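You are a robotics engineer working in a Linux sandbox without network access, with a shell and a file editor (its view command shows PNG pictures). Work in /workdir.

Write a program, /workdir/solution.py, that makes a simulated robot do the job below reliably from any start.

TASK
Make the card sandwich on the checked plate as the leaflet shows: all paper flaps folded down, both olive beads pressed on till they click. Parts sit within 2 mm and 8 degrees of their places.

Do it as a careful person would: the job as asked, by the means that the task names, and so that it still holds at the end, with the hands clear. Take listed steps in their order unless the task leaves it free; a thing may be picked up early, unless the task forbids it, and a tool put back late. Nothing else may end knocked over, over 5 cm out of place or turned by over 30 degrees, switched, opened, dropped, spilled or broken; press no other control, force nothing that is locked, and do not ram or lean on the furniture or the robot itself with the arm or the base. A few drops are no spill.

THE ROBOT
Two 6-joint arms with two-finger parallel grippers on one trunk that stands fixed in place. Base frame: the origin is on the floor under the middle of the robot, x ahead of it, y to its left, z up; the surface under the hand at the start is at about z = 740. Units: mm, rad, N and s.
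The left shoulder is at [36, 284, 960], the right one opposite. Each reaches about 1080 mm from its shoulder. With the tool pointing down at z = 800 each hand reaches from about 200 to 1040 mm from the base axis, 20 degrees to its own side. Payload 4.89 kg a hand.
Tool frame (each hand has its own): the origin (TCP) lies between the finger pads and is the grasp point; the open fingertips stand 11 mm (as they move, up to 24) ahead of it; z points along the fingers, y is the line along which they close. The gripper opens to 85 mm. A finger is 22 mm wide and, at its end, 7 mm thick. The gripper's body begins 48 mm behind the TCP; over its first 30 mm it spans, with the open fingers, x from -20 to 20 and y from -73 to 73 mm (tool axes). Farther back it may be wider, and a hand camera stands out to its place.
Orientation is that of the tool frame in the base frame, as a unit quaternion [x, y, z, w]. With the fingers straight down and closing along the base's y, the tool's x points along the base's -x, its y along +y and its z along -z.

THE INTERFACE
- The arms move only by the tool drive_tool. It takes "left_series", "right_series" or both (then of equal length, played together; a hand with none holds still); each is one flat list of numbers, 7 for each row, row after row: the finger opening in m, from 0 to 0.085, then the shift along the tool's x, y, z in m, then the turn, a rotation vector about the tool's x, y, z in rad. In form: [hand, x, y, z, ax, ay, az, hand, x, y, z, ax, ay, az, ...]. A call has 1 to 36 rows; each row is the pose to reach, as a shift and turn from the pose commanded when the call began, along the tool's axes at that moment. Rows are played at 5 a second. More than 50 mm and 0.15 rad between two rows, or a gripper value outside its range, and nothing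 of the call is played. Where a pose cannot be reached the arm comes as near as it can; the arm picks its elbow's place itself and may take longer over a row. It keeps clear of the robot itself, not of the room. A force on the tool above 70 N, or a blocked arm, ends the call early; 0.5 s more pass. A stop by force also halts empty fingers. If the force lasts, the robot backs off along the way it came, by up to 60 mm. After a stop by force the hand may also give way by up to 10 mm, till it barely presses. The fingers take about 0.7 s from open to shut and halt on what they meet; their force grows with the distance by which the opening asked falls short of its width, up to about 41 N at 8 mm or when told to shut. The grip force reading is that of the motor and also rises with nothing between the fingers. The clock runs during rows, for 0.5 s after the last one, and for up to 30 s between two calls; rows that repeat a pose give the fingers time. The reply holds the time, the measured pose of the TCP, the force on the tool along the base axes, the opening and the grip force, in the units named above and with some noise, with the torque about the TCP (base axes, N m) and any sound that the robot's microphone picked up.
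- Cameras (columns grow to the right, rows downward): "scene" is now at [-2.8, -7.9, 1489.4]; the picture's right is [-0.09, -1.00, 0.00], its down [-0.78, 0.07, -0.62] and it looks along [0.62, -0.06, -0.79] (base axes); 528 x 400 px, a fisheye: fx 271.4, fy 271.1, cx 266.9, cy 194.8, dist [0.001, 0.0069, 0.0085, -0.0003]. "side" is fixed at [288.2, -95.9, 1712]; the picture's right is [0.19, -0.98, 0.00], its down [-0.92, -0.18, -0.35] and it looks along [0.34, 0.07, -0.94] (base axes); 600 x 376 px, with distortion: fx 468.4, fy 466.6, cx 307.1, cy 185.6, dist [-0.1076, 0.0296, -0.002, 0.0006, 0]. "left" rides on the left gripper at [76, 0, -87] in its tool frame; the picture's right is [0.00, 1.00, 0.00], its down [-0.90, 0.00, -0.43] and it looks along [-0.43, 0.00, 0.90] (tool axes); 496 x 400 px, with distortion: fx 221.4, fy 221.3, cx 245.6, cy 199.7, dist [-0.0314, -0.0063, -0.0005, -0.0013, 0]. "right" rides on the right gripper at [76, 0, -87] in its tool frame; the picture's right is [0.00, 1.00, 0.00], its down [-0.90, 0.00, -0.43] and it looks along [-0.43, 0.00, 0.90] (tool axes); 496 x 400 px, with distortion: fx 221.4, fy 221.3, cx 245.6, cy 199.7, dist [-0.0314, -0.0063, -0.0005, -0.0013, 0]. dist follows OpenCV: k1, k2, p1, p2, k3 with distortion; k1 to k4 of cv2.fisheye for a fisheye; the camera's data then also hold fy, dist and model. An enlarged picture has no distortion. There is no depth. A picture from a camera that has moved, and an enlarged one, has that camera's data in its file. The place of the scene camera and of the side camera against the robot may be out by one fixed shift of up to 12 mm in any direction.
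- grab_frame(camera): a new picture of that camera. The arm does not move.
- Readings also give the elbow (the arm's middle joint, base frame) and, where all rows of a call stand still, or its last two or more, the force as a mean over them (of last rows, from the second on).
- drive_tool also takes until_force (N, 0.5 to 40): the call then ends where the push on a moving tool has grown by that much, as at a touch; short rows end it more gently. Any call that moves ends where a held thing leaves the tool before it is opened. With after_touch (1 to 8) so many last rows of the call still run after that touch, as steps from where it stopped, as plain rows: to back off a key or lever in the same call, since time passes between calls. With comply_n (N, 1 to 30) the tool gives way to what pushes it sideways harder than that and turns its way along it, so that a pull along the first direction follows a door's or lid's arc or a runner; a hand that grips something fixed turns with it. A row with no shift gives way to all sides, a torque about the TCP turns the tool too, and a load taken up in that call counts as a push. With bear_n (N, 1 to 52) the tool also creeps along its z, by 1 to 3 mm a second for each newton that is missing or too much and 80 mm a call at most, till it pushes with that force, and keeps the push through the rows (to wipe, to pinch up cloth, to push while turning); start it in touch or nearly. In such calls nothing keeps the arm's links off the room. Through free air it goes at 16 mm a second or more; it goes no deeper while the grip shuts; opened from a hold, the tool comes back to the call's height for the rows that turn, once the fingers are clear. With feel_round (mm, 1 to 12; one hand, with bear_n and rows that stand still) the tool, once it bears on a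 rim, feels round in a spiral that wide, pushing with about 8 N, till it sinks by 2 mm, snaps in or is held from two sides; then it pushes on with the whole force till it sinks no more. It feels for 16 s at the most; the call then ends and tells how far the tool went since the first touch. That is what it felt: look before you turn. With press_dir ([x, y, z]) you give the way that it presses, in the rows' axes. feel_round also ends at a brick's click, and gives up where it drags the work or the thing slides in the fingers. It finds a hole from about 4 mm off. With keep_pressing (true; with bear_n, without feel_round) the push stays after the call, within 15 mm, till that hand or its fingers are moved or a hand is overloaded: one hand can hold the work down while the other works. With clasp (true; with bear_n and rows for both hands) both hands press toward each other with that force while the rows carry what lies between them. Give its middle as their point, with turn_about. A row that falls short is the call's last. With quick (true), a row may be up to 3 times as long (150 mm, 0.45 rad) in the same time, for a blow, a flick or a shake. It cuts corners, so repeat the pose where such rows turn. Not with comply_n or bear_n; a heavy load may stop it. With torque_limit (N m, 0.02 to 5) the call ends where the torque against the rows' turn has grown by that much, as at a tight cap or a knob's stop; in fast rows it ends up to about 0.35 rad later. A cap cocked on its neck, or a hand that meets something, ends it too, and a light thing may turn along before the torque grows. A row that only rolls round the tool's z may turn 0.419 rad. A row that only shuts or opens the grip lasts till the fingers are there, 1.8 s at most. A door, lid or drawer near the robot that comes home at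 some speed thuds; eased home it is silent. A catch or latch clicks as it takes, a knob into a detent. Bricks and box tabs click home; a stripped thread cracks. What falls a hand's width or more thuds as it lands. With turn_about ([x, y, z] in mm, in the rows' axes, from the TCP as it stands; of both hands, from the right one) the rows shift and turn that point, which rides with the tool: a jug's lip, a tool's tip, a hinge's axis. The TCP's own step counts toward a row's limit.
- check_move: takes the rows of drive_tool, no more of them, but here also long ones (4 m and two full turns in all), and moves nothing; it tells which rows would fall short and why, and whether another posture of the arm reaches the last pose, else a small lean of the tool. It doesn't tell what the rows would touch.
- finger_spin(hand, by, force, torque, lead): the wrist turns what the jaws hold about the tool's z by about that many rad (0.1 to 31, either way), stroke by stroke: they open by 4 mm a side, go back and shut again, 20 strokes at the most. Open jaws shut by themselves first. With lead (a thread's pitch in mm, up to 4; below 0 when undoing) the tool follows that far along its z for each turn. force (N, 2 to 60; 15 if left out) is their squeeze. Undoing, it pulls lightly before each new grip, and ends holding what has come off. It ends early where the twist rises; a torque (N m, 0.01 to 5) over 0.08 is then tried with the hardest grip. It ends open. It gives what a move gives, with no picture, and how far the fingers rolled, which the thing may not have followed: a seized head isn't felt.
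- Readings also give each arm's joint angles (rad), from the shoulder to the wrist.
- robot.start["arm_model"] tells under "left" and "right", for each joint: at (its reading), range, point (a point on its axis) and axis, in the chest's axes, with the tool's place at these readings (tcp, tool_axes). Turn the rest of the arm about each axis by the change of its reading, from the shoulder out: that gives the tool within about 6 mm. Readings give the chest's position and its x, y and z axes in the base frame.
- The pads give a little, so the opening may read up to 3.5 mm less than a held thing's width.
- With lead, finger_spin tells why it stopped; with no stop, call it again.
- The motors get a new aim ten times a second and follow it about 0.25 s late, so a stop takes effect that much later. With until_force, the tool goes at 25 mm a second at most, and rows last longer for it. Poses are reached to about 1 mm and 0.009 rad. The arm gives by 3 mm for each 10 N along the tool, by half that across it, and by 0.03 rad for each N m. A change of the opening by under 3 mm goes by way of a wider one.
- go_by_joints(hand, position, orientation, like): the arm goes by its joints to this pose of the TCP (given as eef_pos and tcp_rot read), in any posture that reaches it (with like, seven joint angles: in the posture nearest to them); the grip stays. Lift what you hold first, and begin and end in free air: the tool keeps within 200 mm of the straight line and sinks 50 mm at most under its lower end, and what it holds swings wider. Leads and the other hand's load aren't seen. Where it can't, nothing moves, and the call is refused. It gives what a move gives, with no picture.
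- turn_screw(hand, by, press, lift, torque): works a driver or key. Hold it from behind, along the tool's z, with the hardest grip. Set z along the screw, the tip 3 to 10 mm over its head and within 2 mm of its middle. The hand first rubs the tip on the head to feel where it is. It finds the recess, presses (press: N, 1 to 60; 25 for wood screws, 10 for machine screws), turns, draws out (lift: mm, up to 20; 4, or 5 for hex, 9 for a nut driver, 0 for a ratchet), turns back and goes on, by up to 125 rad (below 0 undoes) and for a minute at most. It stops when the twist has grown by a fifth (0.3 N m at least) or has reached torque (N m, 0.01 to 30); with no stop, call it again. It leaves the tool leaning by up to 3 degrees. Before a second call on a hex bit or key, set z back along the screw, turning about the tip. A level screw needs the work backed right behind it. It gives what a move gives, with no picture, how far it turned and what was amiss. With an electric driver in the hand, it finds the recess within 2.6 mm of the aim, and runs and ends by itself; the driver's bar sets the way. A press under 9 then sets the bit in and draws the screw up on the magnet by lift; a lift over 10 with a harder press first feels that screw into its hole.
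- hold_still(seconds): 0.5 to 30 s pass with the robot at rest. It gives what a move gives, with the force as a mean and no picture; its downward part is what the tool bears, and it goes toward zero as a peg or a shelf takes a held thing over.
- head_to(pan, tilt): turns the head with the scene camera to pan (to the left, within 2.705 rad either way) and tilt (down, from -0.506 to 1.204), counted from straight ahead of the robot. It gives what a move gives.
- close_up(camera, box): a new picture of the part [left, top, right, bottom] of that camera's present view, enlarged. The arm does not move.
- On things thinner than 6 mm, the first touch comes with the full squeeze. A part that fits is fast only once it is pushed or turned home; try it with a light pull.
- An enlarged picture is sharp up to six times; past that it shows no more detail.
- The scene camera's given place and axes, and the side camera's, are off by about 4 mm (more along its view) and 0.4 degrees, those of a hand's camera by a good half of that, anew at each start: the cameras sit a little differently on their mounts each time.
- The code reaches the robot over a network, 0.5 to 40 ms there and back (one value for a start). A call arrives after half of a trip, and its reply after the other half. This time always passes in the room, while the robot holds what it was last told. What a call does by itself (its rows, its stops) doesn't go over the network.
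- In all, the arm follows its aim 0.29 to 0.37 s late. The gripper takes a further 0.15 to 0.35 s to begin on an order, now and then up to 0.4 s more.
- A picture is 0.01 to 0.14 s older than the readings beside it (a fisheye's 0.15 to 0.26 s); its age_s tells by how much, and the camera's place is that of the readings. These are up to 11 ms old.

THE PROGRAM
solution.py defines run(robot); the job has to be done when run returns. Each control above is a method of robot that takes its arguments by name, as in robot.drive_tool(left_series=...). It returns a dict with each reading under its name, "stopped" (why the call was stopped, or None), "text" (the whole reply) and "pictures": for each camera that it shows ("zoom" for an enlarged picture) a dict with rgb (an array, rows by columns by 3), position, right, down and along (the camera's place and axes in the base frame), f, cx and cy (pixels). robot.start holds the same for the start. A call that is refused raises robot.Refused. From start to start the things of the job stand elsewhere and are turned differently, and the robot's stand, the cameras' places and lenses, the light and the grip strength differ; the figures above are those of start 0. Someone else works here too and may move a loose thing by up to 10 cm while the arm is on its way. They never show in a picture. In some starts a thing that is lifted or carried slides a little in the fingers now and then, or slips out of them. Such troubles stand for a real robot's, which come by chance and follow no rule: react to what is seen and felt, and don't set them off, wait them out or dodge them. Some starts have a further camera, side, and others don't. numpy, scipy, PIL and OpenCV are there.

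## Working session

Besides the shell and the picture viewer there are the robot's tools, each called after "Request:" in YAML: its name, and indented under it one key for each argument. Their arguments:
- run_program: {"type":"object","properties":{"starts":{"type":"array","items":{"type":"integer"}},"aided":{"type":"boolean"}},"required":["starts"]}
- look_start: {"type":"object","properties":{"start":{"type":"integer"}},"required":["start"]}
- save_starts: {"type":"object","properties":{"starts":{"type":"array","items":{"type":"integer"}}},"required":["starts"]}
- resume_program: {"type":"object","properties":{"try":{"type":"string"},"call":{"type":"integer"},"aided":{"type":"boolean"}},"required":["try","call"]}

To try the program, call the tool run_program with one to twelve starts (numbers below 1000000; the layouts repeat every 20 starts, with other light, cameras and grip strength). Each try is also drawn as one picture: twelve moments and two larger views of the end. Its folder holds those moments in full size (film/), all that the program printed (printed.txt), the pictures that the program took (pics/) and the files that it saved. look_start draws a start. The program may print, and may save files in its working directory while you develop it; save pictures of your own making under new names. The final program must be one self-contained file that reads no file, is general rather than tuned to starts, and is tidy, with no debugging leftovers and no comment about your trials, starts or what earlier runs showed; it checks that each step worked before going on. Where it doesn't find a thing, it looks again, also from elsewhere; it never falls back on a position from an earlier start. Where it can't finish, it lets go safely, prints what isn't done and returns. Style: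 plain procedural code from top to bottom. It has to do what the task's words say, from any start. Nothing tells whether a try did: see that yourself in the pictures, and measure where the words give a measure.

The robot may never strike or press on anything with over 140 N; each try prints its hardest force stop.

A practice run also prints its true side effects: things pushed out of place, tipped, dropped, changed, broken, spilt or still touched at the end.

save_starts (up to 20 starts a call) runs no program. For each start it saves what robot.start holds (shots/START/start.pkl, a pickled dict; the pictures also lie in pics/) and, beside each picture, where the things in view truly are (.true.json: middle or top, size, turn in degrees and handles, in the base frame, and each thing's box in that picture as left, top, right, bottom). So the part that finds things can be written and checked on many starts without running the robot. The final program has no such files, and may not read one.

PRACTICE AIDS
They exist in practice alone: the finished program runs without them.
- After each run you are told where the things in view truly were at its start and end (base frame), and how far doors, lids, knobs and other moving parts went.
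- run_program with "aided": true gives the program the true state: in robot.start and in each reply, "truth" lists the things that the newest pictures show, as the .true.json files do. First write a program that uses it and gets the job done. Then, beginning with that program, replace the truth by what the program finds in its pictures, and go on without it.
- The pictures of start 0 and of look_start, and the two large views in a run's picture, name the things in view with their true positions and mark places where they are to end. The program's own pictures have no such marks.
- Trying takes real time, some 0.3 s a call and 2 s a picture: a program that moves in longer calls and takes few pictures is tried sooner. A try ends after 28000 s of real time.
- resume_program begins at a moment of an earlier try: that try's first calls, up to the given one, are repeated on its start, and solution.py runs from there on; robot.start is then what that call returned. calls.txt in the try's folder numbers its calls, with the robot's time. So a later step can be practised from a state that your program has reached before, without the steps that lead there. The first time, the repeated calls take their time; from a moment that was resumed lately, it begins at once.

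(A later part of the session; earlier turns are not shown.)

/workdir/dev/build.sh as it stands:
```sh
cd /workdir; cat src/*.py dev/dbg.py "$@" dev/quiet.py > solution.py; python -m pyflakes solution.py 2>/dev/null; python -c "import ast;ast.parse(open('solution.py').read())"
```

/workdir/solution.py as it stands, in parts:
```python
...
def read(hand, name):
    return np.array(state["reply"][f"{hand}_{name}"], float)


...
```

```bash
cd /workdir; cat src/d_job.py
```

```text
# ---------------------------------------------------------------- gripping

def holding(hand):
    return read(hand, "opening") > state["opening"][hand] + 2.5


def hover(hand, tips, opening):
    """Stops with the open fingertips a little short of the pose tips, feeling for things in the way."""
    goal = behind(tips, tip_ahead(opening) + 30)
    return (travel(hand, at_height(goal, max(goal[2], CLEAR_HEIGHT)), opening=opening)
            and move(hand, goal, step=5, settle=1, until_force=8))


def grasp(hand, tips, slack, width, squeeze):
    """Feels its way to within slack of the pose tips and grips something of this width, or else backs out."""
    start, opening = state["aim"][hand].copy(), state["opening"][hand]
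    goal = behind(tips, tip_ahead(opening))
    if not move(hand, behind(goal, 20), goal, step=2.5, until_force=4):
        move(hand, behind(measured(hand), 0.7))
    if np.linalg.norm((measured(hand) - goal)[:3]) < slack:
        set_fingers(hand, width + 3)
        play(hand, [state["aim"][hand]] * 3, [width - 0.5, width - squeeze, width - squeeze])
        dbg_st(hand, "grip")
        if holding(hand):
            state["source"] = measured(hand)
            return True
        set_fingers(hand, opening)
    move(hand, start, step=15)
    return False


def carrying(hand, point, target, rotation):
    """The tool's pose that turns what it holds by the rotation and brings its point to the target."""
    here = measured(hand)
    return pose_of(target + rotation @ (here[:3] - point), rotation @ axes_of(here), here[5])


def centred(hand, point):
    """Where the shutting fingers have pushed the point."""
    here = measured(hand)
    across = axes_of(here)[:, 1]
    return point - across * (across @ (point - here[:3]))


def let_go(hand):
    """Opens the fingers a little and draws them back."""
    set_fingers(hand, min(85.0, read(hand, "opening") + 10))
    move(hand, behind(state["aim"][hand], 25), step=15)


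def set_down(hand, pose):
    """Lowers what the hand holds till it rests, about where the tool is at this pose, and lets go."""
    if holding(hand) and travel(hand, shifted(pose, UP * 20), step=25):
        move(hand, shifted(pose, UP * -30), step=1.5, until_force=3)
    let_go(hand)


# ---------------------------------------------------------------- cards

def card_grip(hand, card, axes, tried):
    """Swing, width and offset along the edge of the best grip that is unlike those tried in vain."""
    # Tiles are best held by their near and far edges, where no flap pops over before its turn.
    best = np.pi / 2 * ("crust" in card)
    eighths, offsets = (range(-3, 5), (0, -7, 7)) if "round" in card else ((0, 4), (0, -12, 12, -22, 22))

    def swing(angle):
        return card.get("skew", 0) - SIDE[hand] * angle

    def cost(grip):
        angle, offset = grip
        alike = sum(np.exp(-np.linalg.norm(np.subtract(grip, old) / [0.5, 15])) for old in tried[1:])
        return abs(axes[2] @ turn(swing(angle))[:, 1]) + 0.06 * abs(angle - best) + 0.005 * abs(offset) + alike

    angle, offset = min(itertools.product(np.multiply(eighths, np.pi / 8), offsets), key=cost)
    tried.append((angle, offset))
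    return swing(angle), np.hypot(card["size"][0] * np.sin(angle), card["size"][1] * np.cos(angle)), offset


def pick_card(hand, name, middle, axes, tried):
    """Grips the card by two edges, if it is still in its place. Returns how it sits in the hand, or None."""
    card = CARDS[name]
    flaps, squeeze = (9, 4) if "crust" in card else (0, 10)
    for _ in range(4):
        spare = 6 if tried else 16
        swing, width, offset = card_grip(hand, card, axes, tried)
        tool = axes @ turn(swing) @ TOOL_DOWN
        tips = pose_of(middle + tool @ [offset, 0, card["size"][2] + OVERHANG], tool, swing)
        if not hover(hand, tips, min(85.0, width + flaps + spare)):
            continue
        pairs = find_holes(look(hand, middle, 40), middle, axes, 25)[:3]
        dbg("again", [(round(float(s), 2), p.mean(0) - middle) for s, p in pairs[:1]]); dbg_truth(hand, name)
        if not any(np.linalg.norm(holes.mean(0) - middle) < 2 for _, holes in pairs):
            return None
        if grasp(hand, tips, OVERHANG + 2.5, width, squeeze):
            here = measured(hand)
            hold = (centred(hand, middle) - here[:3]) @ axes_of(here), axes_of(here).T @ axes
            hold = held_card(hand, hold, [1.0, 1.0, 0.7, 0.1, 0.02])
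            if hold:
                tried.clear()
            else:
                let_go(hand)
            return hold
    return None


def held_card(hand, hold, leeway):
    """Corrects the held card's middle and axes, in the tool frame, by where its holes show. None if they don't.

    The leeway tells how readily the card may have gone along the tool's x, y and z, and about its z and y.
    """
    here = measured(hand)
    tool = axes_of(here)
    middle = here[:3] + tool @ hold[0]
    view = look(hand, middle, 36)
    dbg_save("held", (middle, tool @ hold[1], view))

    def slid(x):
        return hold[0] + x[:3], Rotation.from_euler("zy", x[3:]).as_matrix() @ hold[1]

    def misfit(x, holes):
        place, axes = slid(x)
        error = project(view, here[:3] + (place + [PIN, -PIN] @ axes.T) @ tool.T) - project(view, holes)
        return np.r_[error.ravel() / view["f"] * 1500, np.arcsinh(x / leeway)]

    pairs = [holes if (holes[0] - holes[1]) @ tool @ hold[1] @ PIN > 0 else holes[::-1]
             for _, holes in find_holes(view, middle, tool @ hold[1], 30)[:1]]
    fits = [least_squares(misfit, np.zeros(5), x_scale=leeway, args=[holes]).x for holes in pairs]
    dbg("held", hold[0], [(x[:3], np.degrees(x[3:])) for x in fits])
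    return next((slid(x) for x in fits if all(abs(x) < [15, 3, 12, 0.2, 0.5])), None)


def on_pin_tips(hand, hold, thickness):
    """The tool's pose at which the held card lies level on the pins' tips, its holes over them."""
    plate, yaw = state["plate"]
    tool = turn(yaw) @ hold[1].T
    return pose_of(plate + UP * (PIN_HEIGHT + thickness) - tool @ hold[0], tool, state["aim"][hand][5])


def thread_card(hand, hold, thickness, top):
    """Slides the held card down the pins to just above the height top. Returns whether it is on them."""
    travel(hand, shifted(on_pin_tips(hand, hold, thickness), UP * 14), step=25, settle=2)
    for _ in range(5):
        hold = holding(hand) and held_card(hand, hold, [0.3, 0.3, 0.6, 0.004, 0.015])
        dbg_truth(hand, "")
        if not hold:
            return False
        if not plate_in_place(hand):
            follow_plate(hand)
            travel(hand, shifted(on_pin_tips(hand, hold, thickness), UP * 14), step=25, settle=2)
            continue
        touching = on_pin_tips(hand, hold, thickness)
        move(hand, shifted(touching, UP * 6), step=3, until_force=6)
        move(hand, shifted(touching, UP * 4), shifted(touching, UP * -8), step=1.5, until_force=4)
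        sunk = touching[2] - measured(hand)[2]
        if sunk > 2.5:
            end = at_height(touching, top + 2 + max(hold[0][2] + thickness, tip_ahead(read(hand, "opening"))))
            for _ in range(4):
                if not holding(hand) or move(hand, end, step=3, until_force=10) or measured(hand)[2] < end[2] + 3:
                    break
            return measured(hand)[2] < touching[2] - 6
        hold = hold[0] - UP * sunk, hold[1]
        move(hand, shifted(measured(hand), UP * 14), settle=2)
    return False


def look_at_stack(hand, top):
    """A view of the stack from above, with the middle and axes of its face at the height top."""
    view = follow_plate(hand)
    plate, yaw = state["plate"]
    dbg_save("stack", (np.r_[plate[:2], top], yaw, view))
    return view, np.r_[plate[:2], top], turn(yaw)


def flaps_down(view, face, axes):
    """For the far, left, near and right flap, whether its brown back covers the tile's grey face."""
    def blueness(offset):
        return tint(colours(view, lattice(face + offset, axes, 3, 0.5)))[..., 1].mean()
    return [blueness(axes @ turn(k * np.pi / 2) @ [22.5, 0, 0]) < blueness(0) - 0.1 for k in range(4)]


def lay_card(name, top):
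    """Puts the card on the stack, which reaches up to top. Returns the hand that did it."""
    thickness, expected, tried = CARDS[name]["size"][2], [], []
    for _ in range(10):
        hand, middle, axes = search(spot_card, measure_card, name, expected)
        hold, expected = pick_card(hand, name, middle, axes, tried), [middle]
        if not hold:
            continue
        threaded = thread_card(hand, hold, thickness, top)
        if not holding(hand):
            expected = [np.r_[measured(hand)[:2], state["centre"][2]]]
        if threaded:
            let_go(hand)
        else:
            set_down(hand, state["source"])
        view, face, axes = look_at_stack(hand, top + thickness)
        dbg("on stack", threaded, unlikeness(view, face, axes)[name])
        if unlikeness(view, face, axes)[name] < (0.3 if threaded else 0.15):
            loose = not threaded and measure_card(hand, face, name)
            if not loose or np.linalg.norm(loose[0] - face) < 3:
                return hand
    raise Unfinished(f"the {name} could not be put on the pins")


def fold_flaps(hand, name, top):
    """Pinches each pair of flaps inward and presses them down onto the face at the height top."""
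    length, width, _ = CARDS[name]["size"]
    for height in (5, 5, 3, 7):
        for swing, span in [(0, width), (-SIDE[hand] * np.pi / 2, length)]:
            plate, yaw = state["plate"]
            tips = make_pose([*plate[:2], top + height], yaw + swing)
            hover(hand, at_height(tips, plate[2] + PIN_HEIGHT - 15), 85)
            if not plate_in_place(hand):
                break
            move(hand, behind(tips, tip_ahead(85)), step=10)
            set_fingers(hand, span - 20)
            move(hand, at_height(tips, top - 3 + tip_ahead(span - 20)), step=2)
            dbg_st(hand, "fold")
        if all(flaps_down(*look_at_stack(hand, top))):
            return
    raise Unfinished(f"the flaps of the {name} did not stay down")


# ---------------------------------------------------------------- beads

def free_patch(side):
    """The middle of a bare patch of table between the robot and the plate."""
    points = lattice(state["centre"] + [-185, 40 * SIDE[side], -PLATE_HEIGHT], LEVEL, (60, 220), 1.0)
    left, right = (clutter(state["maps"][hand], points) for hand in SIDE)
    busy = ndimage.maximum_filter(np.where(points[..., 1] > state["centre"][1], left, right), (90, 160))
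    cost = busy + 2e-4 * np.linalg.norm(points - points.mean((0, 1)), axis=2)
    return points[np.unravel_index(cost.argmin(), cost.shape)]


def grip_bead(hand, middle, tips, opening):
    """Grips the bead with the fingertips at the pose tips, if it is still in its place."""
    if not hover(hand, tips, opening):
        return False
    view = look(hand, middle, 25)
    blob = blob_at(view, middle)
    dbg("again", blob and (blob["middle"] - project(view, middle)) / blob["scale"]); dbg_truth(hand, "bead")
    if blob is None or np.linalg.norm(blob["middle"] - project(view, middle)) > 4 * blob["scale"]:
        return False
    return grasp(hand, tips, 7, 16, 12)


def pick_bead(hand, middle, axis, tried):
    """Grips a bead from straight above, in a way that has room and was not tried in vain."""
    opening, depth = (24, 7) if axis[2] > 0.9 else (27, 6)
    travel(hand, make_pose(middle + [62, 0, 150]), opening=85, settle=2)
    yaw, offset = clear_grip(look(hand, middle, 35), middle, axis, opening, tried)
    tried.append((yaw, offset))
    if grip_bead(hand, middle, make_pose(middle + turn(yaw) @ [offset, 0, -depth], yaw), opening):
        tried.clear()
    return not tried


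def lay_out(hand, side, middle, axis):
    """Lays the held bead on a bare patch, its red end pointing away from this side. Returns its new place.

    A bead with its red end down is set down at a slant, so that it comes to lie.
    """
    place, yaw = free_patch(side) + UP * 8, measured(hand)[5]
    pointing = heading(axis) if axis[2] > -0.9 else yaw + np.pi
    swing = wrap(yaw - SIDE[side] * np.pi / 2 - pointing + SIDE[hand] * 0.5) - SIDE[hand] * 0.5 - yaw
    slant = SIDE[side] * axis[2] if axis[2] < -0.4 else 0.0
    pose = carrying(hand, centred(hand, middle), place, Rotation.from_euler("zx", [swing, slant]).as_matrix())
    set_down(hand, make_pose(pose[:3], yaw + swing, (slant, 0.0)))
    return place


def start_on_pin(hand, side, middle, rotation):
    """Turns the held bead by the rotation and lowers it over the pin's tip, or else puts it back."""
    grip = carrying(hand, centred(hand, middle), np.zeros(3), rotation)
    for _ in range(3):
        travel(hand, shifted(grip, seat_of(side) + UP * 22), step=25, settle=2)
        if not holding(hand):
            break
        if plate_in_place(hand):
            seated, state["clicked"] = shifted(grip, seat_of(side)), False
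            dbg_truth(hand, "bead")
            move(hand, shifted(seated, UP * 19), shifted(seated, UP * 3), step=1, until_force=5)
            if holding(hand) and (state["clicked"] or measured(hand)[2] < seated[2] + 7):
                return True
            break
        follow_plate(hand)
    set_down(hand, state["source"])
    return False


def press_home(hand):
    """Presses the held bead down its pin and lets go. Returns whether it clicked or withstood a light pull."""
    start = state["aim"][hand][2]
    while not state["clicked"] and read(hand, "force")[2] < 15 and state["aim"][hand][2] > start - 12:
        if not move(hand, shifted(state["aim"][hand], UP * -1.5)):
            break
        dbg_st(hand, "press")
    fast = state["clicked"]
    while not fast and state["aim"][hand][2] < start + 2.5 and move(hand, shifted(state["aim"][hand], UP)):
        dbg_st(hand, "pull")
        fast = read(hand, "force")[2] < -3
    let_go(hand)
    dbg_truth(hand, "bead")
    return fast


def seat_of(side):
    """Where a bead's middle is when it is home on the pin of this side."""
    plate, yaw = state["plate"]
    return plate + turn(yaw) @ PIN * SIDE[side] + UP * (PIN_HEIGHT + 0.5)


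def put_bead(side):
    """Presses a bead onto the pin on this side, "left" or "right", looking at it again after every move.

    A standing bead goes straight to the pin. A lying one is first laid out on a bare patch, then gripped
    at a slant, swung upright onto the pin, and gripped again from above for pressing.
    """
    expected, patch, tried, fast = [], np.full(3, np.inf), [], False
    for _ in range(14):
        hand, middle, axis = search(spot_beads, measure_bead, "bead", expected)
        expected, between_pins = [middle], state["plate"][1] - np.pi / 4
        if np.linalg.norm(middle - seat_of(side)) < 6:
            if fast:
                state["beads on"].append(side)
                return
            state["clicked"] = False
            fast = grip_bead(hand, middle, make_pose(middle - UP * 5, between_pins), 27) and press_home(hand)
        elif axis[2] > 0.9:
            if (pick_bead(hand, middle, axis, tried)
                    and start_on_pin(hand, side, middle, turn(between_pins - measured(hand)[5]))):
                fast, expected = press_home(hand), [seat_of(side)]
        elif np.linalg.norm(middle - patch) < 30 and axis[1] * SIDE[side] < -0.9:
            hand, tipping = use(side), lean_to(axis * [1, 1, 0])
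            slant = make_pose(middle, heading(-axis), tipping / 3)
            if (grip_bead(hand, middle, shifted(slant, axes_of(slant) @ [-3.5, 0, 4]), 28)
                    and start_on_pin(hand, side, middle, Rotation.from_rotvec(-tipping).as_matrix())):
                let_go(hand)
                fast, expected = state["clicked"], [seat_of(side)]
        elif pick_bead(hand, middle, axis, tried):
            patch = lay_out(hand, side if axis[2] > -0.9 else hand, middle, axis)
            expected = [patch]
    raise Unfinished(f"no bead could be pressed onto the {side} pin")


# ---------------------------------------------------------------- the job

def make_sandwich(steps):
    """Does the job, striking each step off the list once it is seen to be done."""
    for hand in SIDE:
        park(hand)
    middle, yaw = find_plate()
    for hand in ("right", "left"):
        if not any(calibrate(use(hand), middle, yaw, distance) for distance in (230, 270)):
            raise Unfinished(f"the {hand} camera could not make out the plate")
    state["centre"] = state["plate"][0]
    top = state["centre"][2]
    for name, card in CARDS.items():
        dbg("=====", name); dbg_checkpoint(name.split()[0])
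        hand = lay_card(name, top)
        top += card["size"][2]
        steps.remove(name)
        if "crust" in card:
            fold_flaps(hand, name, top)
            top += FLAP_THICKNESS
            steps.remove(f"{name} flaps")
    dbg_checkpoint("beads")
    for side in SIDE:
        dbg("===== bead", side)
        put_bead(side)
        steps.remove(f"{side} bead")


def run(robot):
    state.update({"robot": robot, "reply": robot.start, "clicked": False, "visited": [], "beads on": [],
                  "fix": {}, "white": {}, "maps": {}, "aim": {hand: np.zeros(6) for hand in SIDE},
                  "opening": dict.fromkeys(SIDE, 85.0)})
    state["aim"] = {hand: measured(hand) for hand in SIDE}
    state["lens"] = {hand: robot.grab_frame(camera=hand)["pictures"][hand] for hand in SIDE}
    steps = [*CARDS, "pale bread flaps", "dark bread flaps", "left bead", "right bead"]
    try:
        make_sandwich(steps)
    except (Unfinished, robot.Refused) as trouble:
        print(f"Stopped: {trouble}. Not done: {', '.join(steps)}.")
    for hand in SIDE:
        if holding(hand):
            set_down(hand, state["source"])
        park(hand)
```

```bash
cd /workdir; cat dev/dbg.py dev/quiet.py dev/drop.py dev/sum3.py dev/ed.py dev/lib.py dev/resume.py; ls runs | tail -20; grep -n "dbg" src/*.py | wc -l
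```

```text
np.set_printoptions(precision=2, suppress=True, linewidth=200)
def dbg(*a):
    print(f"[{state.get('reply',{}).get('clock',0):.0f}]", *[round(float(x),3) if isinstance(x,(float,np.floating)) else x for x in a])
def dbg_call(h, options):
    r=state['reply']; heard=[l for l in r['text'].split('\n') if 'heard' in l]
    if r['stopped'] or heard or options: dbg_st(h,'  call '+str(options))
def dbg_st(h,tag):
    r=state['reply']; m=measured(h)
    dbg(tag,h[0],m[:3],np.degrees(m[3:]),'tip',round(m[2]-tip_ahead(r[h+'_opening']),1),'F',r[h+'_force'],'op',r[h+'_opening'],r[h+'_grasp_force'],(r['stopped'] or '')[:90],[l for l in r['text'].split('\n') if 'heard' in l])
SAVED=[]
def dbg_save(tag,x):
    SAVED.append((tag,x))
def dbg_truth(h,name):
    if 'truth' not in state['robot'].start: return
    r=state['robot'].grab_frame(camera=h); m=measured(h)
    dbg('     truth',[(np.array(t['centre']),t.get('yaw'),t.get('tilt')) for t in r['truth'] if name in t['name'] and 'flap' not in t['name'] and np.linalg.norm(t['centre']-m[:3])<60],'tcp',m[:3])
class Counted:
    def __init__(s,r): s._r=r; s.n=0; s.start=r.start; s.Refused=r.Refused
    def __getattr__(s,k):
        f=getattr(s._r,k)
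        def g(**kw): s.n+=1; return f(**kw)
        return g
def dbg_checkpoint(tag):
    import pickle
    dbg('CHECKPOINT',tag,state['robot'].n)
    pickle.dump({k:v for k,v in state.items() if k not in('robot','maps')},open(f'state_{tag}.pkl','wb'))

_run=run
def run(robot):
    import sys,traceback,pickle
    out=sys.stdout; sys.stdout=open('log.txt','w')
    try: _run(Counted(robot))
    except Exception: traceback.print_exc(file=sys.stdout); pass
    finally:
        sys.stdout.close(); sys.stdout=out
        def small(x):
            if isinstance(x,dict) and 'rgb' in x: return dict(x,rgb=x['rgb'].astype('f2'))
            return tuple(small(y) for y in x) if isinstance(x,tuple) else x
        pickle.dump([small(s) for s in SAVED],open('saved.pkl','wb'))
        print(''.join(l for l in open('log.txt') if not l.startswith('['))[-300:])

_thread=thread_card; _lay=lay_card; _put=put_bead; _start=start_on_pin; DROP={'on':False,'n':0}
def drop(hand,b):
    if not DROP['on']: return
    DROP['on']=False; DROP['n']+=1
    rng=np.random.default_rng(int(abs(state['fix']['left'][0])*1e5+DROP['n']))
    a=state['aim'][hand]; f=rng.uniform(0.1,1)
    move(hand,at_height(a,CLEAR_HEIGHT),at_height(a+(b-a)*f,CLEAR_HEIGHT),step=25)
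    o=state['opening'][hand]; play(hand,[state['aim'][hand]]*5,[o+16]*3+[o]*2)
    dbg('DROP',f,state['aim'][hand][:3],state['robot'].n); state['fell']=True
    return True
def thread_card(hand,hold,thickness,top):
    return not drop(hand,on_pin_tips(hand,hold,thickness)) and _thread(hand,hold,thickness,top)
def start_on_pin(hand,side,middle,rotation):
    drop(hand,make_pose(seat_of(side),state['aim'][hand][5])); return _start(hand,side,middle,rotation)
def lay_card(name,top): DROP['on']=True; return _lay(name,top)
def put_bead(side): DROP['on']=True; return _put(side)
import sys,re,glob
n=int(sys.argv[2]) if len(sys.argv)>2 else 600
for f in sorted(glob.glob(f'/workdir/runs/{sys.argv[1]}*/log.txt')):
    print('##',f.split('/')[3]); out=''
    for l in open(f):
        l=re.sub(r'^\[\d+\] +','',l.strip()); l=re.sub(r'array|np.float\d+|[(),]','',l); l=re.sub(r' +',' ',l).replace('[ ','[').replace(' ]',']')
        r0=lambda s:re.sub(r'-?\d+\.\d*',lambda m:str(round(float(m.group()))),s)
        tip=re.search(r'tip ([\d.]+)',l)
        if l.startswith('====='): out+='\n'+l[6:]+':'
        elif l.startswith('DROP'): out=out[:out.rindex(':')+1]+' DROP'+r0(l[l.index('['):])
        elif l.startswith('card'): out+=' | '+r0(l[l.index('] ')+2:])
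        elif l.startswith('lean') and '[0. 0. 0.]' not in l.replace('-',''): out+='L'+r0(l[5:]).replace(' 0]',']')
        elif l.startswith('again []'): out+=' gone'
        elif l.startswith('grip '): out+=' grip'+tip.group(1)+'/'+r0(re.search(r'op ([\d.]+ [\d.]+)',l).group(1))
        elif l.startswith('held'): out+=' H'+r0(l[l.index('] ')+2:]).replace('[[0 0 0] [0 0]]','').replace('[[','[').replace(']]',']').replace('] [','|')
        elif 'stopped' in l: out+=' S'+re.search(r'(\d*)\}',l).group(1)+'@'+tip.group(1)
        elif l.startswith('on stack'): out+=' '+l[9:]
        elif 'heard' in l: out+=' '+l[l.index('heard')+6:-2]
    for l in out.strip().split('\n'): print(l[:n])
import re,glob
def sub(name,new):
    for f in glob.glob('/workdir/src/*.py'):
        s=open(f).read(); m=re.search(r'^def '+name+r'\(.*?(?=^def |^# ----|\Z)',s,re.S|re.M)
        if m: open(f,'w').write(s[:m.start()]+(new.strip('\n')+'\n\n\n' if new else '')+s[m.end():]); return
    raise SystemExit('no '+name)
def rep(a,b):
    hits=[f for f in glob.glob('/workdir/src/*.py') for _ in range(open(f).read().count(a))]
    assert len(hits)==1,(a,hits); s=open(hits[0]).read(); open(hits[0],'w').write(s.replace(a,b))
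from util import *
import os
for f in sorted(glob.glob('/workdir/src/*.py'))+['/workdir/dev/dbg.py']: exec(compile(open(f).read(),f,'exec'))
def datasets(): return [pickle.load(open(f,'rb')) for f in sorted(glob.glob('/workdir/runs/01[12]*/D.pkl'))]
def f4(v): return dict(v,rgb=v['rgb'].astype('f4')) if isinstance(v,dict) and 'rgb' in v else v
def hush(): globals()['dbg']=lambda *a:None
def saved(tag,pat='0*'):
    for f in sorted(glob.glob(f'/workdir/runs/{pat}/saved.pkl')):
        for t,x in pickle.load(open(f,'rb')):
            if t==tag: yield f.split('/')[3],(tuple(f4(y) for y in x) if isinstance(x,tuple) else f4(x))

def load_state(robot,f):
    import pickle
    state.update(pickle.load(open(f,'rb'))); state.update(robot=robot,reply=robot.start,maps={})
    state["aim"] = {hand: measured(hand) for hand in SIDE}
    state["opening"] = {hand: float(min(85,read(hand,'opening'))) for hand in SIDE}
020_start39
021_start36
022_start36
023_start24
023_start36
024_start0
024_start1
025_start40
025_start41
025_start42
025_start43
025_start45
025_start46
025_start47
025_start48
026_start46
027_start0
027_start2
027_start3
027_start7
34
```

```bash
cd /workdir/dev; cat > final.py <<'E'
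import glob,re,ast
s=''.join(open(f).read() for f in sorted(glob.glob('/workdir/src/*.py')))
out=[l for l in s.split('\n') if not re.match(r'\s*(dbg\w*\(|state\["dbg"\])',l)]
s='\n'.join(out).rstrip('\n')+'\n'
assert 'dbg' not in s
ast.parse(s)
open('/workdir/solution.py','w').write(s)
print(len(out),'lines; long:',[(i+1,len(l)) for i,l in enumerate(out) if len(l)>120])
E
python final.py; python -m pyflakes ../solution.py; sh build.sh; wc -l ../solution.py
```

```text
1045 lines; long: [(430, 124), (648, 125)]
1120 ../solution.py
python3.13: No module named pyflakes
```

Request:
run_program:
  starts: [44,49,50,51,52,53,54,55,56,57,58,59]

```text
start 44: the program ran to its end; ended at 529 s after 344 calls; force stops 0; side effects: none; picture: runs/028_start44/film.png
truly, at the start (base frame, mm): pale bread tile middle [557.0, 15.0, 767.0], turned -90.0 degrees; punched lettuce card middle [733.0, -365.0, 766.0], turned -86.0 degrees; punched ham card middle [733.0, 95.0, 766.0], turned -96.0 degrees; punched cheese card middle [733.0, -260.0, 766.0], turned -82.0 degrees; punched onion card middle [645.0, -365.0, 766.0], turned -93.0 degrees; dark bread tile middle [557.0, -285.0, 767.0], turned -90.0 degrees; punched bacon card middle [645.0, -10.0, 766.0], turned -86.0 degrees; punched tomato card middle [733.0, -10.0, 766.0], turned -96.0 degrees; punched egg card middle [645.0, 95.0, 766.0], turned -82.0 degrees; seeded bread tile middle [645.0, -260.0, 767.0], turned -90.0 degrees; olive bead middle [535.0, -43.0, 762.0], turned 54.0 degrees; olive bead middle [506.0, -203.0, 750.0], turned -106.0 degrees; pale bread tile left flap middle [557.0, 46.0, 775.0], turned to 70.0 degrees (shut 180.0, open 0.0); pale bread tile far flap middle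 [589.0, 15.0, 775.0], turned to 64.0 degrees (shut 180.0, open 0.0); pale bread tile near flap middle [524.0, 15.0, 775.0], turned to 60.0 degrees (shut 180.0, open 0.0); pale bread tile right flap middle [557.0, -16.0, 775.0], turned to 67.0 degrees (shut 180.0, open 0.0)
truly, at the end (base frame, mm): pale bread tile middle [615.0, -135.0, 769.0], turned -90.0 degrees; punched lettuce card middle [615.0, -135.0, 774.0], turned -90.0 degrees; punched ham card middle [615.0, -135.0, 777.0], turned -90.0 degrees; punched cheese card middle [615.0, -135.0, 780.0], turned -90.0 degrees; punched onion card middle [615.0, -135.0, 783.0], turned -90.0 degrees; dark bread tile middle [615.0, -135.0, 788.0], turned -90.0 degrees; punched bacon card middle [614.0, -134.0, 793.0], turned -90.0 degrees; punched tomato card middle [615.0, -135.0, 796.0], turned -90.0 degrees; punched egg card middle [614.0, -134.0, 799.0], turned -90.0 degrees; seeded bread tile middle [614.0, -135.0, 804.0], turned -90.0 degrees; olive bead middle [626.0, -146.0, 819.0], turned 11.0 degrees; olive bead middle [603.0, -124.0, 819.0], turned -153.0 degrees; blue napkin middle [644.0, -607.0, 764.0], its own corners [[699.0, -551.0, 779.0], [635.0, -561.0, 753.0], [592.0, -710.0, 773.0], [722.0, -635.0, 754.0]], 25% lying open; dark bread tile right flap middle [615.0, -159.0, 791.0], turned to 180.0 degrees (shut 180.0, open 0.0); yellow napkin middle [730.0, 341.0, 763.0], its own corners [[683.0, 355.0, 740.0], [653.0, 306.0, 792.0], [830.0, 319.0, 768.0], [771.0, 305.0, 740.0]], 20% lying open; dark bread tile near flap middle [590.0, -135.0, 791.0], turned to 180.0 degrees (shut 180.0, open 0.0)
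truly, parts that move: pale bread tile left flap turns from 180 (shut) to 0 (open) degrees: 70 at the start, 69.9 to 180 on the way, 180 at the end; pale bread tile far flap turns from 180 (shut) to 0 (open) degrees: 64 at the start, 64 to 180 on the way, 180 at the end; pale bread tile near flap turns from 180 (shut) to 0 (open) degrees: 60 at the start, 60 to 180 on the way, 180 at the end; pale bread tile right flap turns from 180 (shut) to 0 (open) degrees: 67 at the start, 67 to 180 on the way, 180 at the end; dark bread tile right flap turns from 180 (shut) to 0 (open) degrees: 67 at the start, 66.9 to 180 on the way, 180 at the end; dark bread tile far flap turns from 180 (shut) to 0 (open) degrees: 64 at the start, 64 to 180 on the way, 180 at the end; dark bread tile near flap turns from 180 (shut) to 0 (open) degrees: 60 at the start, 60 to 180 on the way, 180 at the end; dark bread tile left flap turns from 180 (shut) to 0 (open) degrees: 70 at the start, 69.8 to 180 on the way, 180 at the end

start 49: the program ran to its end; ended at 595 s after 373 calls; force stops 0; side effects: none; picture: runs/028_start49/film.png
truly, at the start (base frame, mm): pale bread tile middle [557.0, 65.0, 767.0], turned -90.0 degrees; punched lettuce card middle [733.0, -315.0, 766.0], turned -86.0 degrees; punched ham card middle [733.0, 145.0, 766.0], turned -96.0 degrees; punched cheese card middle [733.0, -210.0, 766.0], turned -82.0 degrees; punched onion card middle [645.0, -315.0, 766.0], turned -93.0 degrees; dark bread tile middle [557.0, -235.0, 767.0], turned -90.0 degrees; punched bacon card middle [645.0, 40.0, 766.0], turned -86.0 degrees; punched tomato card middle [733.0, 40.0, 766.0], turned -96.0 degrees; punched egg card middle [645.0, 145.0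, 766.0], turned -82.0 degrees; seeded bread tile middle [645.0, -210.0, 767.0], turned -90.0 degrees; olive bead middle [789.0, -254.0, 750.0], turned 93.0 degrees; olive bead middle [810.0, -50.0, 749.0], turned 108.0 degrees; dark bread tile right flap middle [557.0, -266.0, 775.0], turned to 67.0 degrees (shut 180.0, open 0.0); dark bread tile far flap middle [590.0, -235.0, 775.0], turned to 64.0 degrees (shut 180.0, open 0.0); blue napkin middle [644.0, -557.0, 764.0], its own corners [[699.0, -501.0, 779.0], [635.0, -511.0, 753.0], [592.0, -660.0, 773.0], [722.0, -585.0, 754.0]], 25% lying open; dark bread tile near flap middle [524.0, -235.0, 775.0], turned to 60.0 degrees (shut 180.0, open 0.0)
truly, at the end (base frame, mm): pale bread tile middle [614.0, -86.0, 769.0], turned -90.0 degrees; punched lettuce card middle [614.0, -86.0, 774.0], turned -90.0 degrees; punched ham card middle [615.0, -86.0, 777.0], turned -90.0 degrees; punched cheese card middle [615.0, -86.0, 780.0], turned -90.0 degrees; punched onion card middle [614.0, -86.0, 783.0], turned -89.0 degrees; dark bread tile middle [615.0, -86.0, 788.0], turned -89.0 degrees; punched bacon card middle [615.0, -86.0, 793.0], turned -88.0 degrees; punched tomato card middle [615.0, -86.0, 796.0], turned -88.0 degrees; punched egg card middle [615.0, -86.0, 799.0], turned -88.0 degrees; seeded bread tile middle [614.0, -86.0, 804.0], turned -88.0 degrees; olive bead middle [604.0, -75.0, 819.0], turned 48.0 degrees; olive bead middle [626.0, -97.0, 819.0], turned -67.0 degrees; blue napkin middle [644.0, -557.0, 764.0], its own corners [[699.0, -501.0, 779.0], [635.0, -511.0, 753.0], [592.0, -660.0, 773.0], [722.0, -585.0, 754.0]], 25% lying open; yellow napkin middle [730.0, 391.0, 763.0], its own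 corners [[683.0, 405.0, 740.0], [653.0, 356.0, 792.0], [830.0, 369.0, 768.0], [771.0, 355.0, 740.0]], 20% lying open; dark bread tile right flap middle [615.0, -110.0, 791.0], turned to 180.0 degrees (shut 180.0, open 0.0); dark bread tile near flap middle [590.0, -87.0, 791.0], turned to 180.0 degrees (shut 180.0, open 0.0)
truly, parts that move: dark bread tile right flap turns from 180 (shut) to 0 (open) degrees: 67 at the start, 66.9 to 180 on the way, 180 at the end; dark bread tile far flap turns from 180 (shut) to 0 (open) degrees: 64 at the start, 64 to 180 on the way, 180 at the end; dark bread tile near flap turns from 180 (shut) to 0 (open) degrees: 60 at the start, 60 to 180 on the way, 180 at the end; dark bread tile left flap turns from 180 (shut) to 0 (open) degrees: 70 at the start, 69.8 to 180 on the way, 180 at the end; pale bread tile right flap turns from 180 (shut) to 0 (open) degrees: 67 at the start, 67 to 180 on the way, 180 at the end; pale bread tile near flap turns from 180 (shut) to 0 (open) degrees: 60 at the start, 60 to 180 on the way, 180 at the end; pale bread tile far flap turns from 180 (shut) to 0 (open) degrees: 64 at the start, 64 to 180 on the way, 180 at the end; pale bread tile left flap turns from 180 (shut) to 0 (open) degrees: 70 at the start, 69.9 to 180 on the way, 180 at the end

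start 50: the program ran to its end; ended at 533 s after 343 calls; force stops 0; side effects: none; picture: runs/028_start50/film.png
truly, at the start (base frame, mm): pale bread tile middle [607.0, 115.0, 767.0], turned -90.0 degrees; punched lettuce card middle [783.0, -265.0, 766.0], turned -86.0 degrees; punched ham card middle [783.0, 195.0, 766.0], turned -96.0 degrees; punched cheese card middle [783.0, -160.0, 766.0], turned -82.0 degrees; punched onion card middle [695.0, -265.0, 766.0], turned -93.0 degrees; dark bread tile middle [607.0, -185.0, 767.0], turned -90.0 degrees; punched bacon card middle [695.0, 90.0, 766.0], turned -86.0 degrees; punched tomato card middle [783.0, 90.0, 766.0], turned -96.0 degrees; punched egg card middle [695.0, 195.0, 766.0], turned -82.0 degrees; seeded bread tile middle [695.0, -160.0, 767.0], turned -90.0 degrees; olive bead middle [636.0, 228.0, 762.0], turned -18.0 degrees; olive bead middle [765.0, -97.0, 762.0], turned -45.0 degrees; dark bread tile right flap middle [607.0, -216.0, 775.0], turned to 67.0 degrees (shut 180.0, open 0.0); dark bread tile near flap middle [574.0, -185.0, 775.0], turned to 60.0 degrees (shut 180.0, open 0.0); dark bread tile far flap middle [639.0, -185.0, 775.0], turned to 64.0 degrees (shut 180.0, open 0.0); dark bread tile left flap middle [607.0, -155.0, 775.0], turned to 70.0 degrees (shut 180.0, open 0.0)
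truly, at the end (base frame, mm): pale bread tile middle [665.0, -35.0, 769.0], turned -91.0 degrees; punched lettuce card middle [664.0, -35.0, 774.0], turned -90.0 degrees; punched ham card middle [664.0, -35.0, 777.0], turned -90.0 degrees; punched cheese card middle [664.0, -35.0, 780.0], turned -90.0 degrees; punched onion card middle [665.0, -35.0, 783.0], turned -90.0 degrees; dark bread tile middle [665.0, -35.0, 788.0], turned -90.0 degrees; punched bacon card middle [665.0, -35.0, 793.0], turned -90.0 degrees; punched tomato card middle [665.0, -36.0, 796.0], turned -90.0 degrees; punched egg card middle [665.0, -35.0, 799.0], turned -90.0 degrees; seeded bread tile middle [665.0, -35.0, 804.0], turned -90.0 degrees; olive bead middle [654.0, -24.0, 819.0], turned 25.0 degrees; olive bead middle [676.0, -46.0, 819.0], turned -90.0 degrees; blue napkin middle [694.0, -508.0, 764.0], its own corners [[749.0, -451.0, 779.0], [685.0, -461.0, 753.0], [642.0, -610.0, 773.0], [772.0, -535.0, 754.0]], 25% lying open; yellow napkin middle [781.0, 440.0, 763.0], its own corners [[733.0, 455.0, 740.0], [703.0, 406.0, 792.0], [880.0, 419.0, 768.0], [821.0, 405.0, 740.0]], 20% lying open
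truly, parts that move: dark bread tile right flap turns from 180 (shut) to 0 (open) degrees: 67 at the start, 66.9 to 180 on the way, 180 at the end; dark bread tile near flap turns from 180 (shut) to 0 (open) degrees: 60 at the start, 60 to 180 on the way, 180 at the end; dark bread tile far flap turns from 180 (shut) to 0 (open) degrees: 64 at the start, 64 to 180 on the way, 180 at the end; dark bread tile left flap turns from 180 (shut) to 0 (open) degrees: 70 at the start, 69.8 to 180 on the way, 180 at the end; pale bread tile right flap turns from 180 (shut) to 0 (open) degrees: 67 at the start, 67 to 180 on the way, 180 at the end; pale bread tile near flap turns from 180 (shut) to 0 (open) degrees: 60 at the start, 60 to 180 on the way, 180 at the end; pale bread tile far flap turns from 180 (shut) to 0 (open) degrees: 64 at the start, 64 to 180 on the way, 180 at the end; pale bread tile left flap turns from 180 (shut) to 0 (open) degrees: 70 at the start, 69.9 to 180 on the way, 180 at the end

start 51: the program ran to its end; ended at 518 s after 345 calls; force stops 0; side effects: none; picture: runs/028_start51/film.png
truly, at the start (base frame, mm): pale bread tile middle [557.0, 115.0, 767.0], turned -90.0 degrees; punched lettuce card middle [733.0, -265.0, 766.0], turned -86.0 degrees; punched ham card middle [733.0, 195.0, 766.0], turned -96.0 degrees; punched cheese card middle [733.0, -160.0, 766.0], turned -82.0 degrees; punched onion card middle [645.0, -265.0, 766.0], turned -93.0 degrees; dark bread tile middle [557.0, -185.0, 767.0], turned -90.0 degrees; punched bacon card middle [645.0, 90.0, 766.0], turned -86.0 degrees; punched tomato card middle [733.0, 90.0, 766.0], turned -96.0 degrees; punched egg card middle [645.0, 195.0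, 766.0], turned -82.0 degrees; seeded bread tile middle [645.0, -160.0, 767.0], turned -90.0 degrees; olive bead middle [729.0, 261.0, 750.0], turned 40.0 degrees; olive bead middle [560.0, 170.0, 762.0], turned -178.0 degrees; blue napkin middle [644.0, -508.0, 764.0], its own corners [[699.0, -451.0, 779.0], [635.0, -461.0, 753.0], [592.0, -610.0, 773.0], [722.0, -535.0, 754.0]], 25% lying open; pale bread tile left flap middle [557.0, 145.0, 775.0], turned to 70.0 degrees (shut 180.0, open 0.0); dark bread tile right flap middle [557.0, -216.0, 775.0], turned to 67.0 degrees (shut 180.0, open 0.0); pale bread tile far flap middle [589.0, 115.0, 775.0], turned to 64.0 degrees (shut 180.0, open 0.0)
truly, at the end (base frame, mm): pale bread tile middle [614.0, -36.0, 769.0], turned -90.0 degrees; punched lettuce card middle [615.0, -36.0, 774.0], turned -89.0 degrees; punched ham card middle [614.0, -36.0, 777.0], turned -90.0 degrees; punched cheese card middle [614.0, -36.0, 780.0], turned -90.0 degrees; punched onion card middle [614.0, -36.0, 783.0], turned -90.0 degrees; dark bread tile middle [614.0, -36.0, 788.0], turned -90.0 degrees; punched bacon card middle [614.0, -36.0, 793.0], turned -90.0 degrees; punched tomato card middle [614.0, -36.0, 796.0], turned -90.0 degrees; punched egg card middle [614.0, -36.0, 799.0], turned -90.0 degrees; seeded bread tile middle [614.0, -37.0, 804.0], turned -90.0 degrees; olive bead middle [625.0, -47.0, 819.0], turned 68.0 degrees; olive bead middle [603.0, -25.0, 819.0], turned 137.0 degrees; blue napkin middle [644.0, -508.0, 764.0], its own corners [[699.0, -451.0, 779.0], [635.0, -461.0, 753.0], [592.0, -610.0, 773.0], [722.0, -535.0, 754.0]], 25% lying open; yellow napkin middle [731.0, 440.0, 763.0], its own corners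 [[683.0, 455.0, 740.0], [653.0, 406.0, 792.0], [830.0, 419.0, 768.0], [771.0, 405.0, 740.0]], 20% lying open; dark bread tile right flap middle [614.0, -60.0, 791.0], turned to 180.0 degrees (shut 180.0, open 0.0)
truly, parts that move: pale bread tile left flap turns from 180 (shut) to 0 (open) degrees: 70 at the start, 69.9 to 180 on the way, 180 at the end; dark bread tile right flap turns from 180 (shut) to 0 (open) degrees: 67 at the start, 66.9 to 180 on the way, 180 at the end; pale bread tile far flap turns from 180 (shut) to 0 (open) degrees: 64 at the start, 64 to 180 on the way, 180 at the end; dark bread tile far flap turns from 180 (shut) to 0 (open) degrees: 64 at the start, 64 to 180 on the way, 180 at the end; dark bread tile near flap turns from 180 (shut) to 0 (open) degrees: 60 at the start, 60 to 180 on the way, 180 at the end; pale bread tile right flap turns from 180 (shut) to 0 (open) degrees: 67 at the start, 67 to 180 on the way, 180 at the end; dark bread tile left flap turns from 180 (shut) to 0 (open) degrees: 70 at the start, 69.8 to 180 on the way, 180 at the end; pale bread tile near flap turns from 180 (shut) to 0 (open) degrees: 60 at the start, 60 to 180 on the way, 180 at the end

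start 52: the program ran to its end; ended at 537 s after 344 calls; force stops 0; side effects: none; picture: runs/028_start52/film.png
truly, at the start (base frame, mm): pale bread tile middle [607.0, 15.0, 767.0], turned -90.0 degrees; punched lettuce card middle [783.0, -365.0, 766.0], turned -86.0 degrees; punched ham card middle [783.0, 95.0, 766.0], turned -96.0 degrees; punched cheese card middle [783.0, -260.0, 766.0], turned -82.0 degrees; punched onion card middle [695.0, -365.0, 766.0], turned -93.0 degrees; dark bread tile middle [607.0, -285.0, 767.0], turned -90.0 degrees; punched bacon card middle [695.0, -10.0, 766.0], turned -86.0 degrees; punched tomato card middle [783.0, -10.0, 766.0], turned -96.0 degrees; punched egg card middle [695.0, 95.0, 766.0], turned -82.0 degrees; seeded bread tile middle [695.0, -260.0, 767.0], turned -90.0 degrees; olive bead middle [779.0, -176.0, 762.0], turned -127.0 degrees; olive bead middle [861.0, 99.0, 750.0], turned -44.0 degrees; pale bread tile left flap middle [607.0, 46.0, 775.0], turned to 70.0 degrees (shut 180.0, open 0.0); pale bread tile far flap middle [639.0, 15.0, 775.0], turned to 64.0 degrees (shut 180.0, open 0.0); pale bread tile near flap middle [574.0, 15.0, 775.0], turned to 60.0 degrees (shut 180.0, open 0.0); dark bread tile right flap middle [607.0, -316.0, 775.0], turned to 67.0 degrees (shut 180.0, open 0.0)
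truly, at the end (base frame, mm): pale bread tile middle [665.0, -136.0, 769.0], turned -90.0 degrees; punched lettuce card middle [664.0, -136.0, 774.0], turned -89.0 degrees; punched ham card middle [664.0, -136.0, 777.0], turned -89.0 degrees; punched cheese card middle [664.0, -136.0, 780.0], turned -89.0 degrees; punched onion card middle [665.0, -136.0, 783.0], turned -89.0 degrees; dark bread tile middle [665.0, -136.0, 788.0], turned -90.0 degrees; punched bacon card middle [665.0, -136.0, 793.0], turned -90.0 degrees; punched tomato card middle [665.0, -136.0, 796.0], turned -90.0 degrees; punched egg card middle [664.0, -135.0, 799.0], turned -90.0 degrees; seeded bread tile middle [665.0, -135.0, 804.0], turned -90.0 degrees; olive bead middle [654.0, -125.0, 819.0], turned 157.0 degrees; olive bead middle [676.0, -147.0, 819.0], turned -89.0 degrees; blue napkin middle [694.0, -607.0, 764.0], its own corners [[749.0, -551.0, 779.0], [685.0, -561.0, 753.0], [642.0, -710.0, 773.0], [772.0, -635.0, 754.0]], 25% lying open; dark bread tile right flap middle [665.0, -160.0, 791.0], turned to 180.0 degrees (shut 180.0, open 0.0); dark bread tile near flap middle [640.0, -136.0, 791.0], turned to 180.0 degrees (shut 180.0, open 0.0); pale bread tile right flap middle [665.0, -160.0, 772.0], turned to 180.0 degrees (shut 180.0, open 0.0)
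truly, parts that move: pale bread tile left flap turns from 180 (shut) to 0 (open) degrees: 70 at the start, 69.9 to 180 on the way, 180 at the end; pale bread tile far flap turns from 180 (shut) to 0 (open) degrees: 64 at the start, 64 to 180 on the way, 180 at the end; pale bread tile near flap turns from 180 (shut) to 0 (open) degrees: 60 at the start, 60 to 180 on the way, 180 at the end; dark bread tile right flap turns from 180 (shut) to 0 (open) degrees: 67 at the start, 66.9 to 180 on the way, 180 at the end; dark bread tile near flap turns from 180 (shut) to 0 (open) degrees: 60 at the start, 60 to 180 on the way, 180 at the end; dark bread tile far flap turns from 180 (shut) to 0 (open) degrees: 64 at the start, 64 to 180 on the way, 180 at the end; dark bread tile left flap turns from 180 (shut) to 0 (open) degrees: 70 at the start, 69.8 to 180 on the way, 180 at the end; pale bread tile right flap turns from 180 (shut) to 0 (open) degrees: 67 at the start, 67 to 180 on the way, 180 at the end

start 53: the program ran to its end; ended at 534 s after 343 calls; force stops 0; side effects: none; picture: runs/028_start53/film.png
truly, at the start (base frame, mm): pale bread tile middle [557.0, 115.0, 767.0], turned -90.0 degrees; punched lettuce card middle [733.0, -265.0, 766.0], turned -86.0 degrees; punched ham card middle [733.0, 195.0, 766.0], turned -96.0 degrees; punched cheese card middle [733.0, -160.0, 766.0], turned -82.0 degrees; punched onion card middle [645.0, -265.0, 766.0], turned -93.0 degrees; dark bread tile middle [557.0, -185.0, 767.0], turned -90.0 degrees; punched bacon card middle [645.0, 90.0, 766.0], turned -86.0 degrees; punched tomato card middle [733.0, 90.0, 766.0], turned -96.0 degrees; punched egg card middle [645.0, 195.0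, 766.0], turned -82.0 degrees; seeded bread tile middle [645.0, -160.0, 767.0], turned -90.0 degrees; olive bead middle [470.0, -197.0, 750.0], turned 100.0 degrees; olive bead middle [491.0, -128.0, 750.0], turned 138.0 degrees; dark bread tile right flap middle [557.0, -216.0, 775.0], turned to 67.0 degrees (shut 180.0, open 0.0); pale bread tile left flap middle [557.0, 145.0, 775.0], turned to 70.0 degrees (shut 180.0, open 0.0); dark bread tile near flap middle [524.0, -185.0, 775.0], turned to 60.0 degrees (shut 180.0, open 0.0); dark bread tile far flap middle [589.0, -185.0, 775.0], turned to 64.0 degrees (shut 180.0, open 0.0)
truly, at the end (base frame, mm): pale bread tile middle [616.0, -34.0, 769.0], turned -89.0 degrees; punched lettuce card middle [615.0, -34.0, 774.0], turned -89.0 degrees; punched ham card middle [616.0, -34.0, 777.0], turned -90.0 degrees; punched cheese card middle [616.0, -34.0, 780.0], turned -90.0 degrees; punched onion card middle [616.0, -34.0, 783.0], turned -90.0 degrees; dark bread tile middle [616.0, -34.0, 788.0], turned -90.0 degrees; punched bacon card middle [615.0, -34.0, 793.0], turned -90.0 degrees; punched tomato card middle [615.0, -34.0, 796.0], turned -90.0 degrees; punched egg card middle [615.0, -34.0, 799.0], turned -89.0 degrees; seeded bread tile middle [616.0, -34.0, 804.0], turned -90.0 degrees; olive bead middle [604.0, -23.0, 819.0], turned 25.0 degrees; olive bead middle [626.0, -45.0, 819.0], turned 94.0 degrees; blue napkin middle [644.0, -508.0, 764.0], its own corners [[699.0, -451.0, 779.0], [635.0, -461.0, 753.0], [592.0, -610.0, 773.0], [722.0, -535.0, 754.0]], 25% lying open; yellow napkin middle [731.0, 440.0, 763.0], its own corners [[683.0, 455.0, 740.0], [653.0, 406.0, 792.0], [830.0, 419.0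, 768.0], [771.0, 405.0, 740.0]], 20% lying open; dark bread tile right flap middle [616.0, -57.0, 791.0], turned to 180.0 degrees (shut 180.0, open 0.0)
truly, parts that move: dark bread tile right flap turns from 180 (shut) to 0 (open) degrees: 67 at the start, 66.9 to 180 on the way, 180 at the end; pale bread tile left flap turns from 180 (shut) to 0 (open) degrees: 70 at the start, 69.9 to 180 on the way, 180 at the end; dark bread tile near flap turns from 180 (shut) to 0 (open) degrees: 60 at the start, 60 to 180 on the way, 180 at the end; dark bread tile far flap turns from 180 (shut) to 0 (open) degrees: 64 at the start, 64 to 180 on the way, 180 at the end; dark bread tile left flap turns from 180 (shut) to 0 (open) degrees: 70 at the start, 69.8 to 180 on the way, 180 at the end; pale bread tile right flap turns from 180 (shut) to 0 (open) degrees: 67 at the start, 67 to 180 on the way, 180 at the end; pale bread tile near flap turns from 180 (shut) to 0 (open) degrees: 60 at the start, 60 to 180 on the way, 180 at the end; pale bread tile far flap turns from 180 (shut) to 0 (open) degrees: 64 at the start, 64 to 180 on the way, 180 at the end

start 54: the program ran to its end; ended at 541 s after 345 calls; force stops 0; side effects: none; picture: runs/028_start54/film.png
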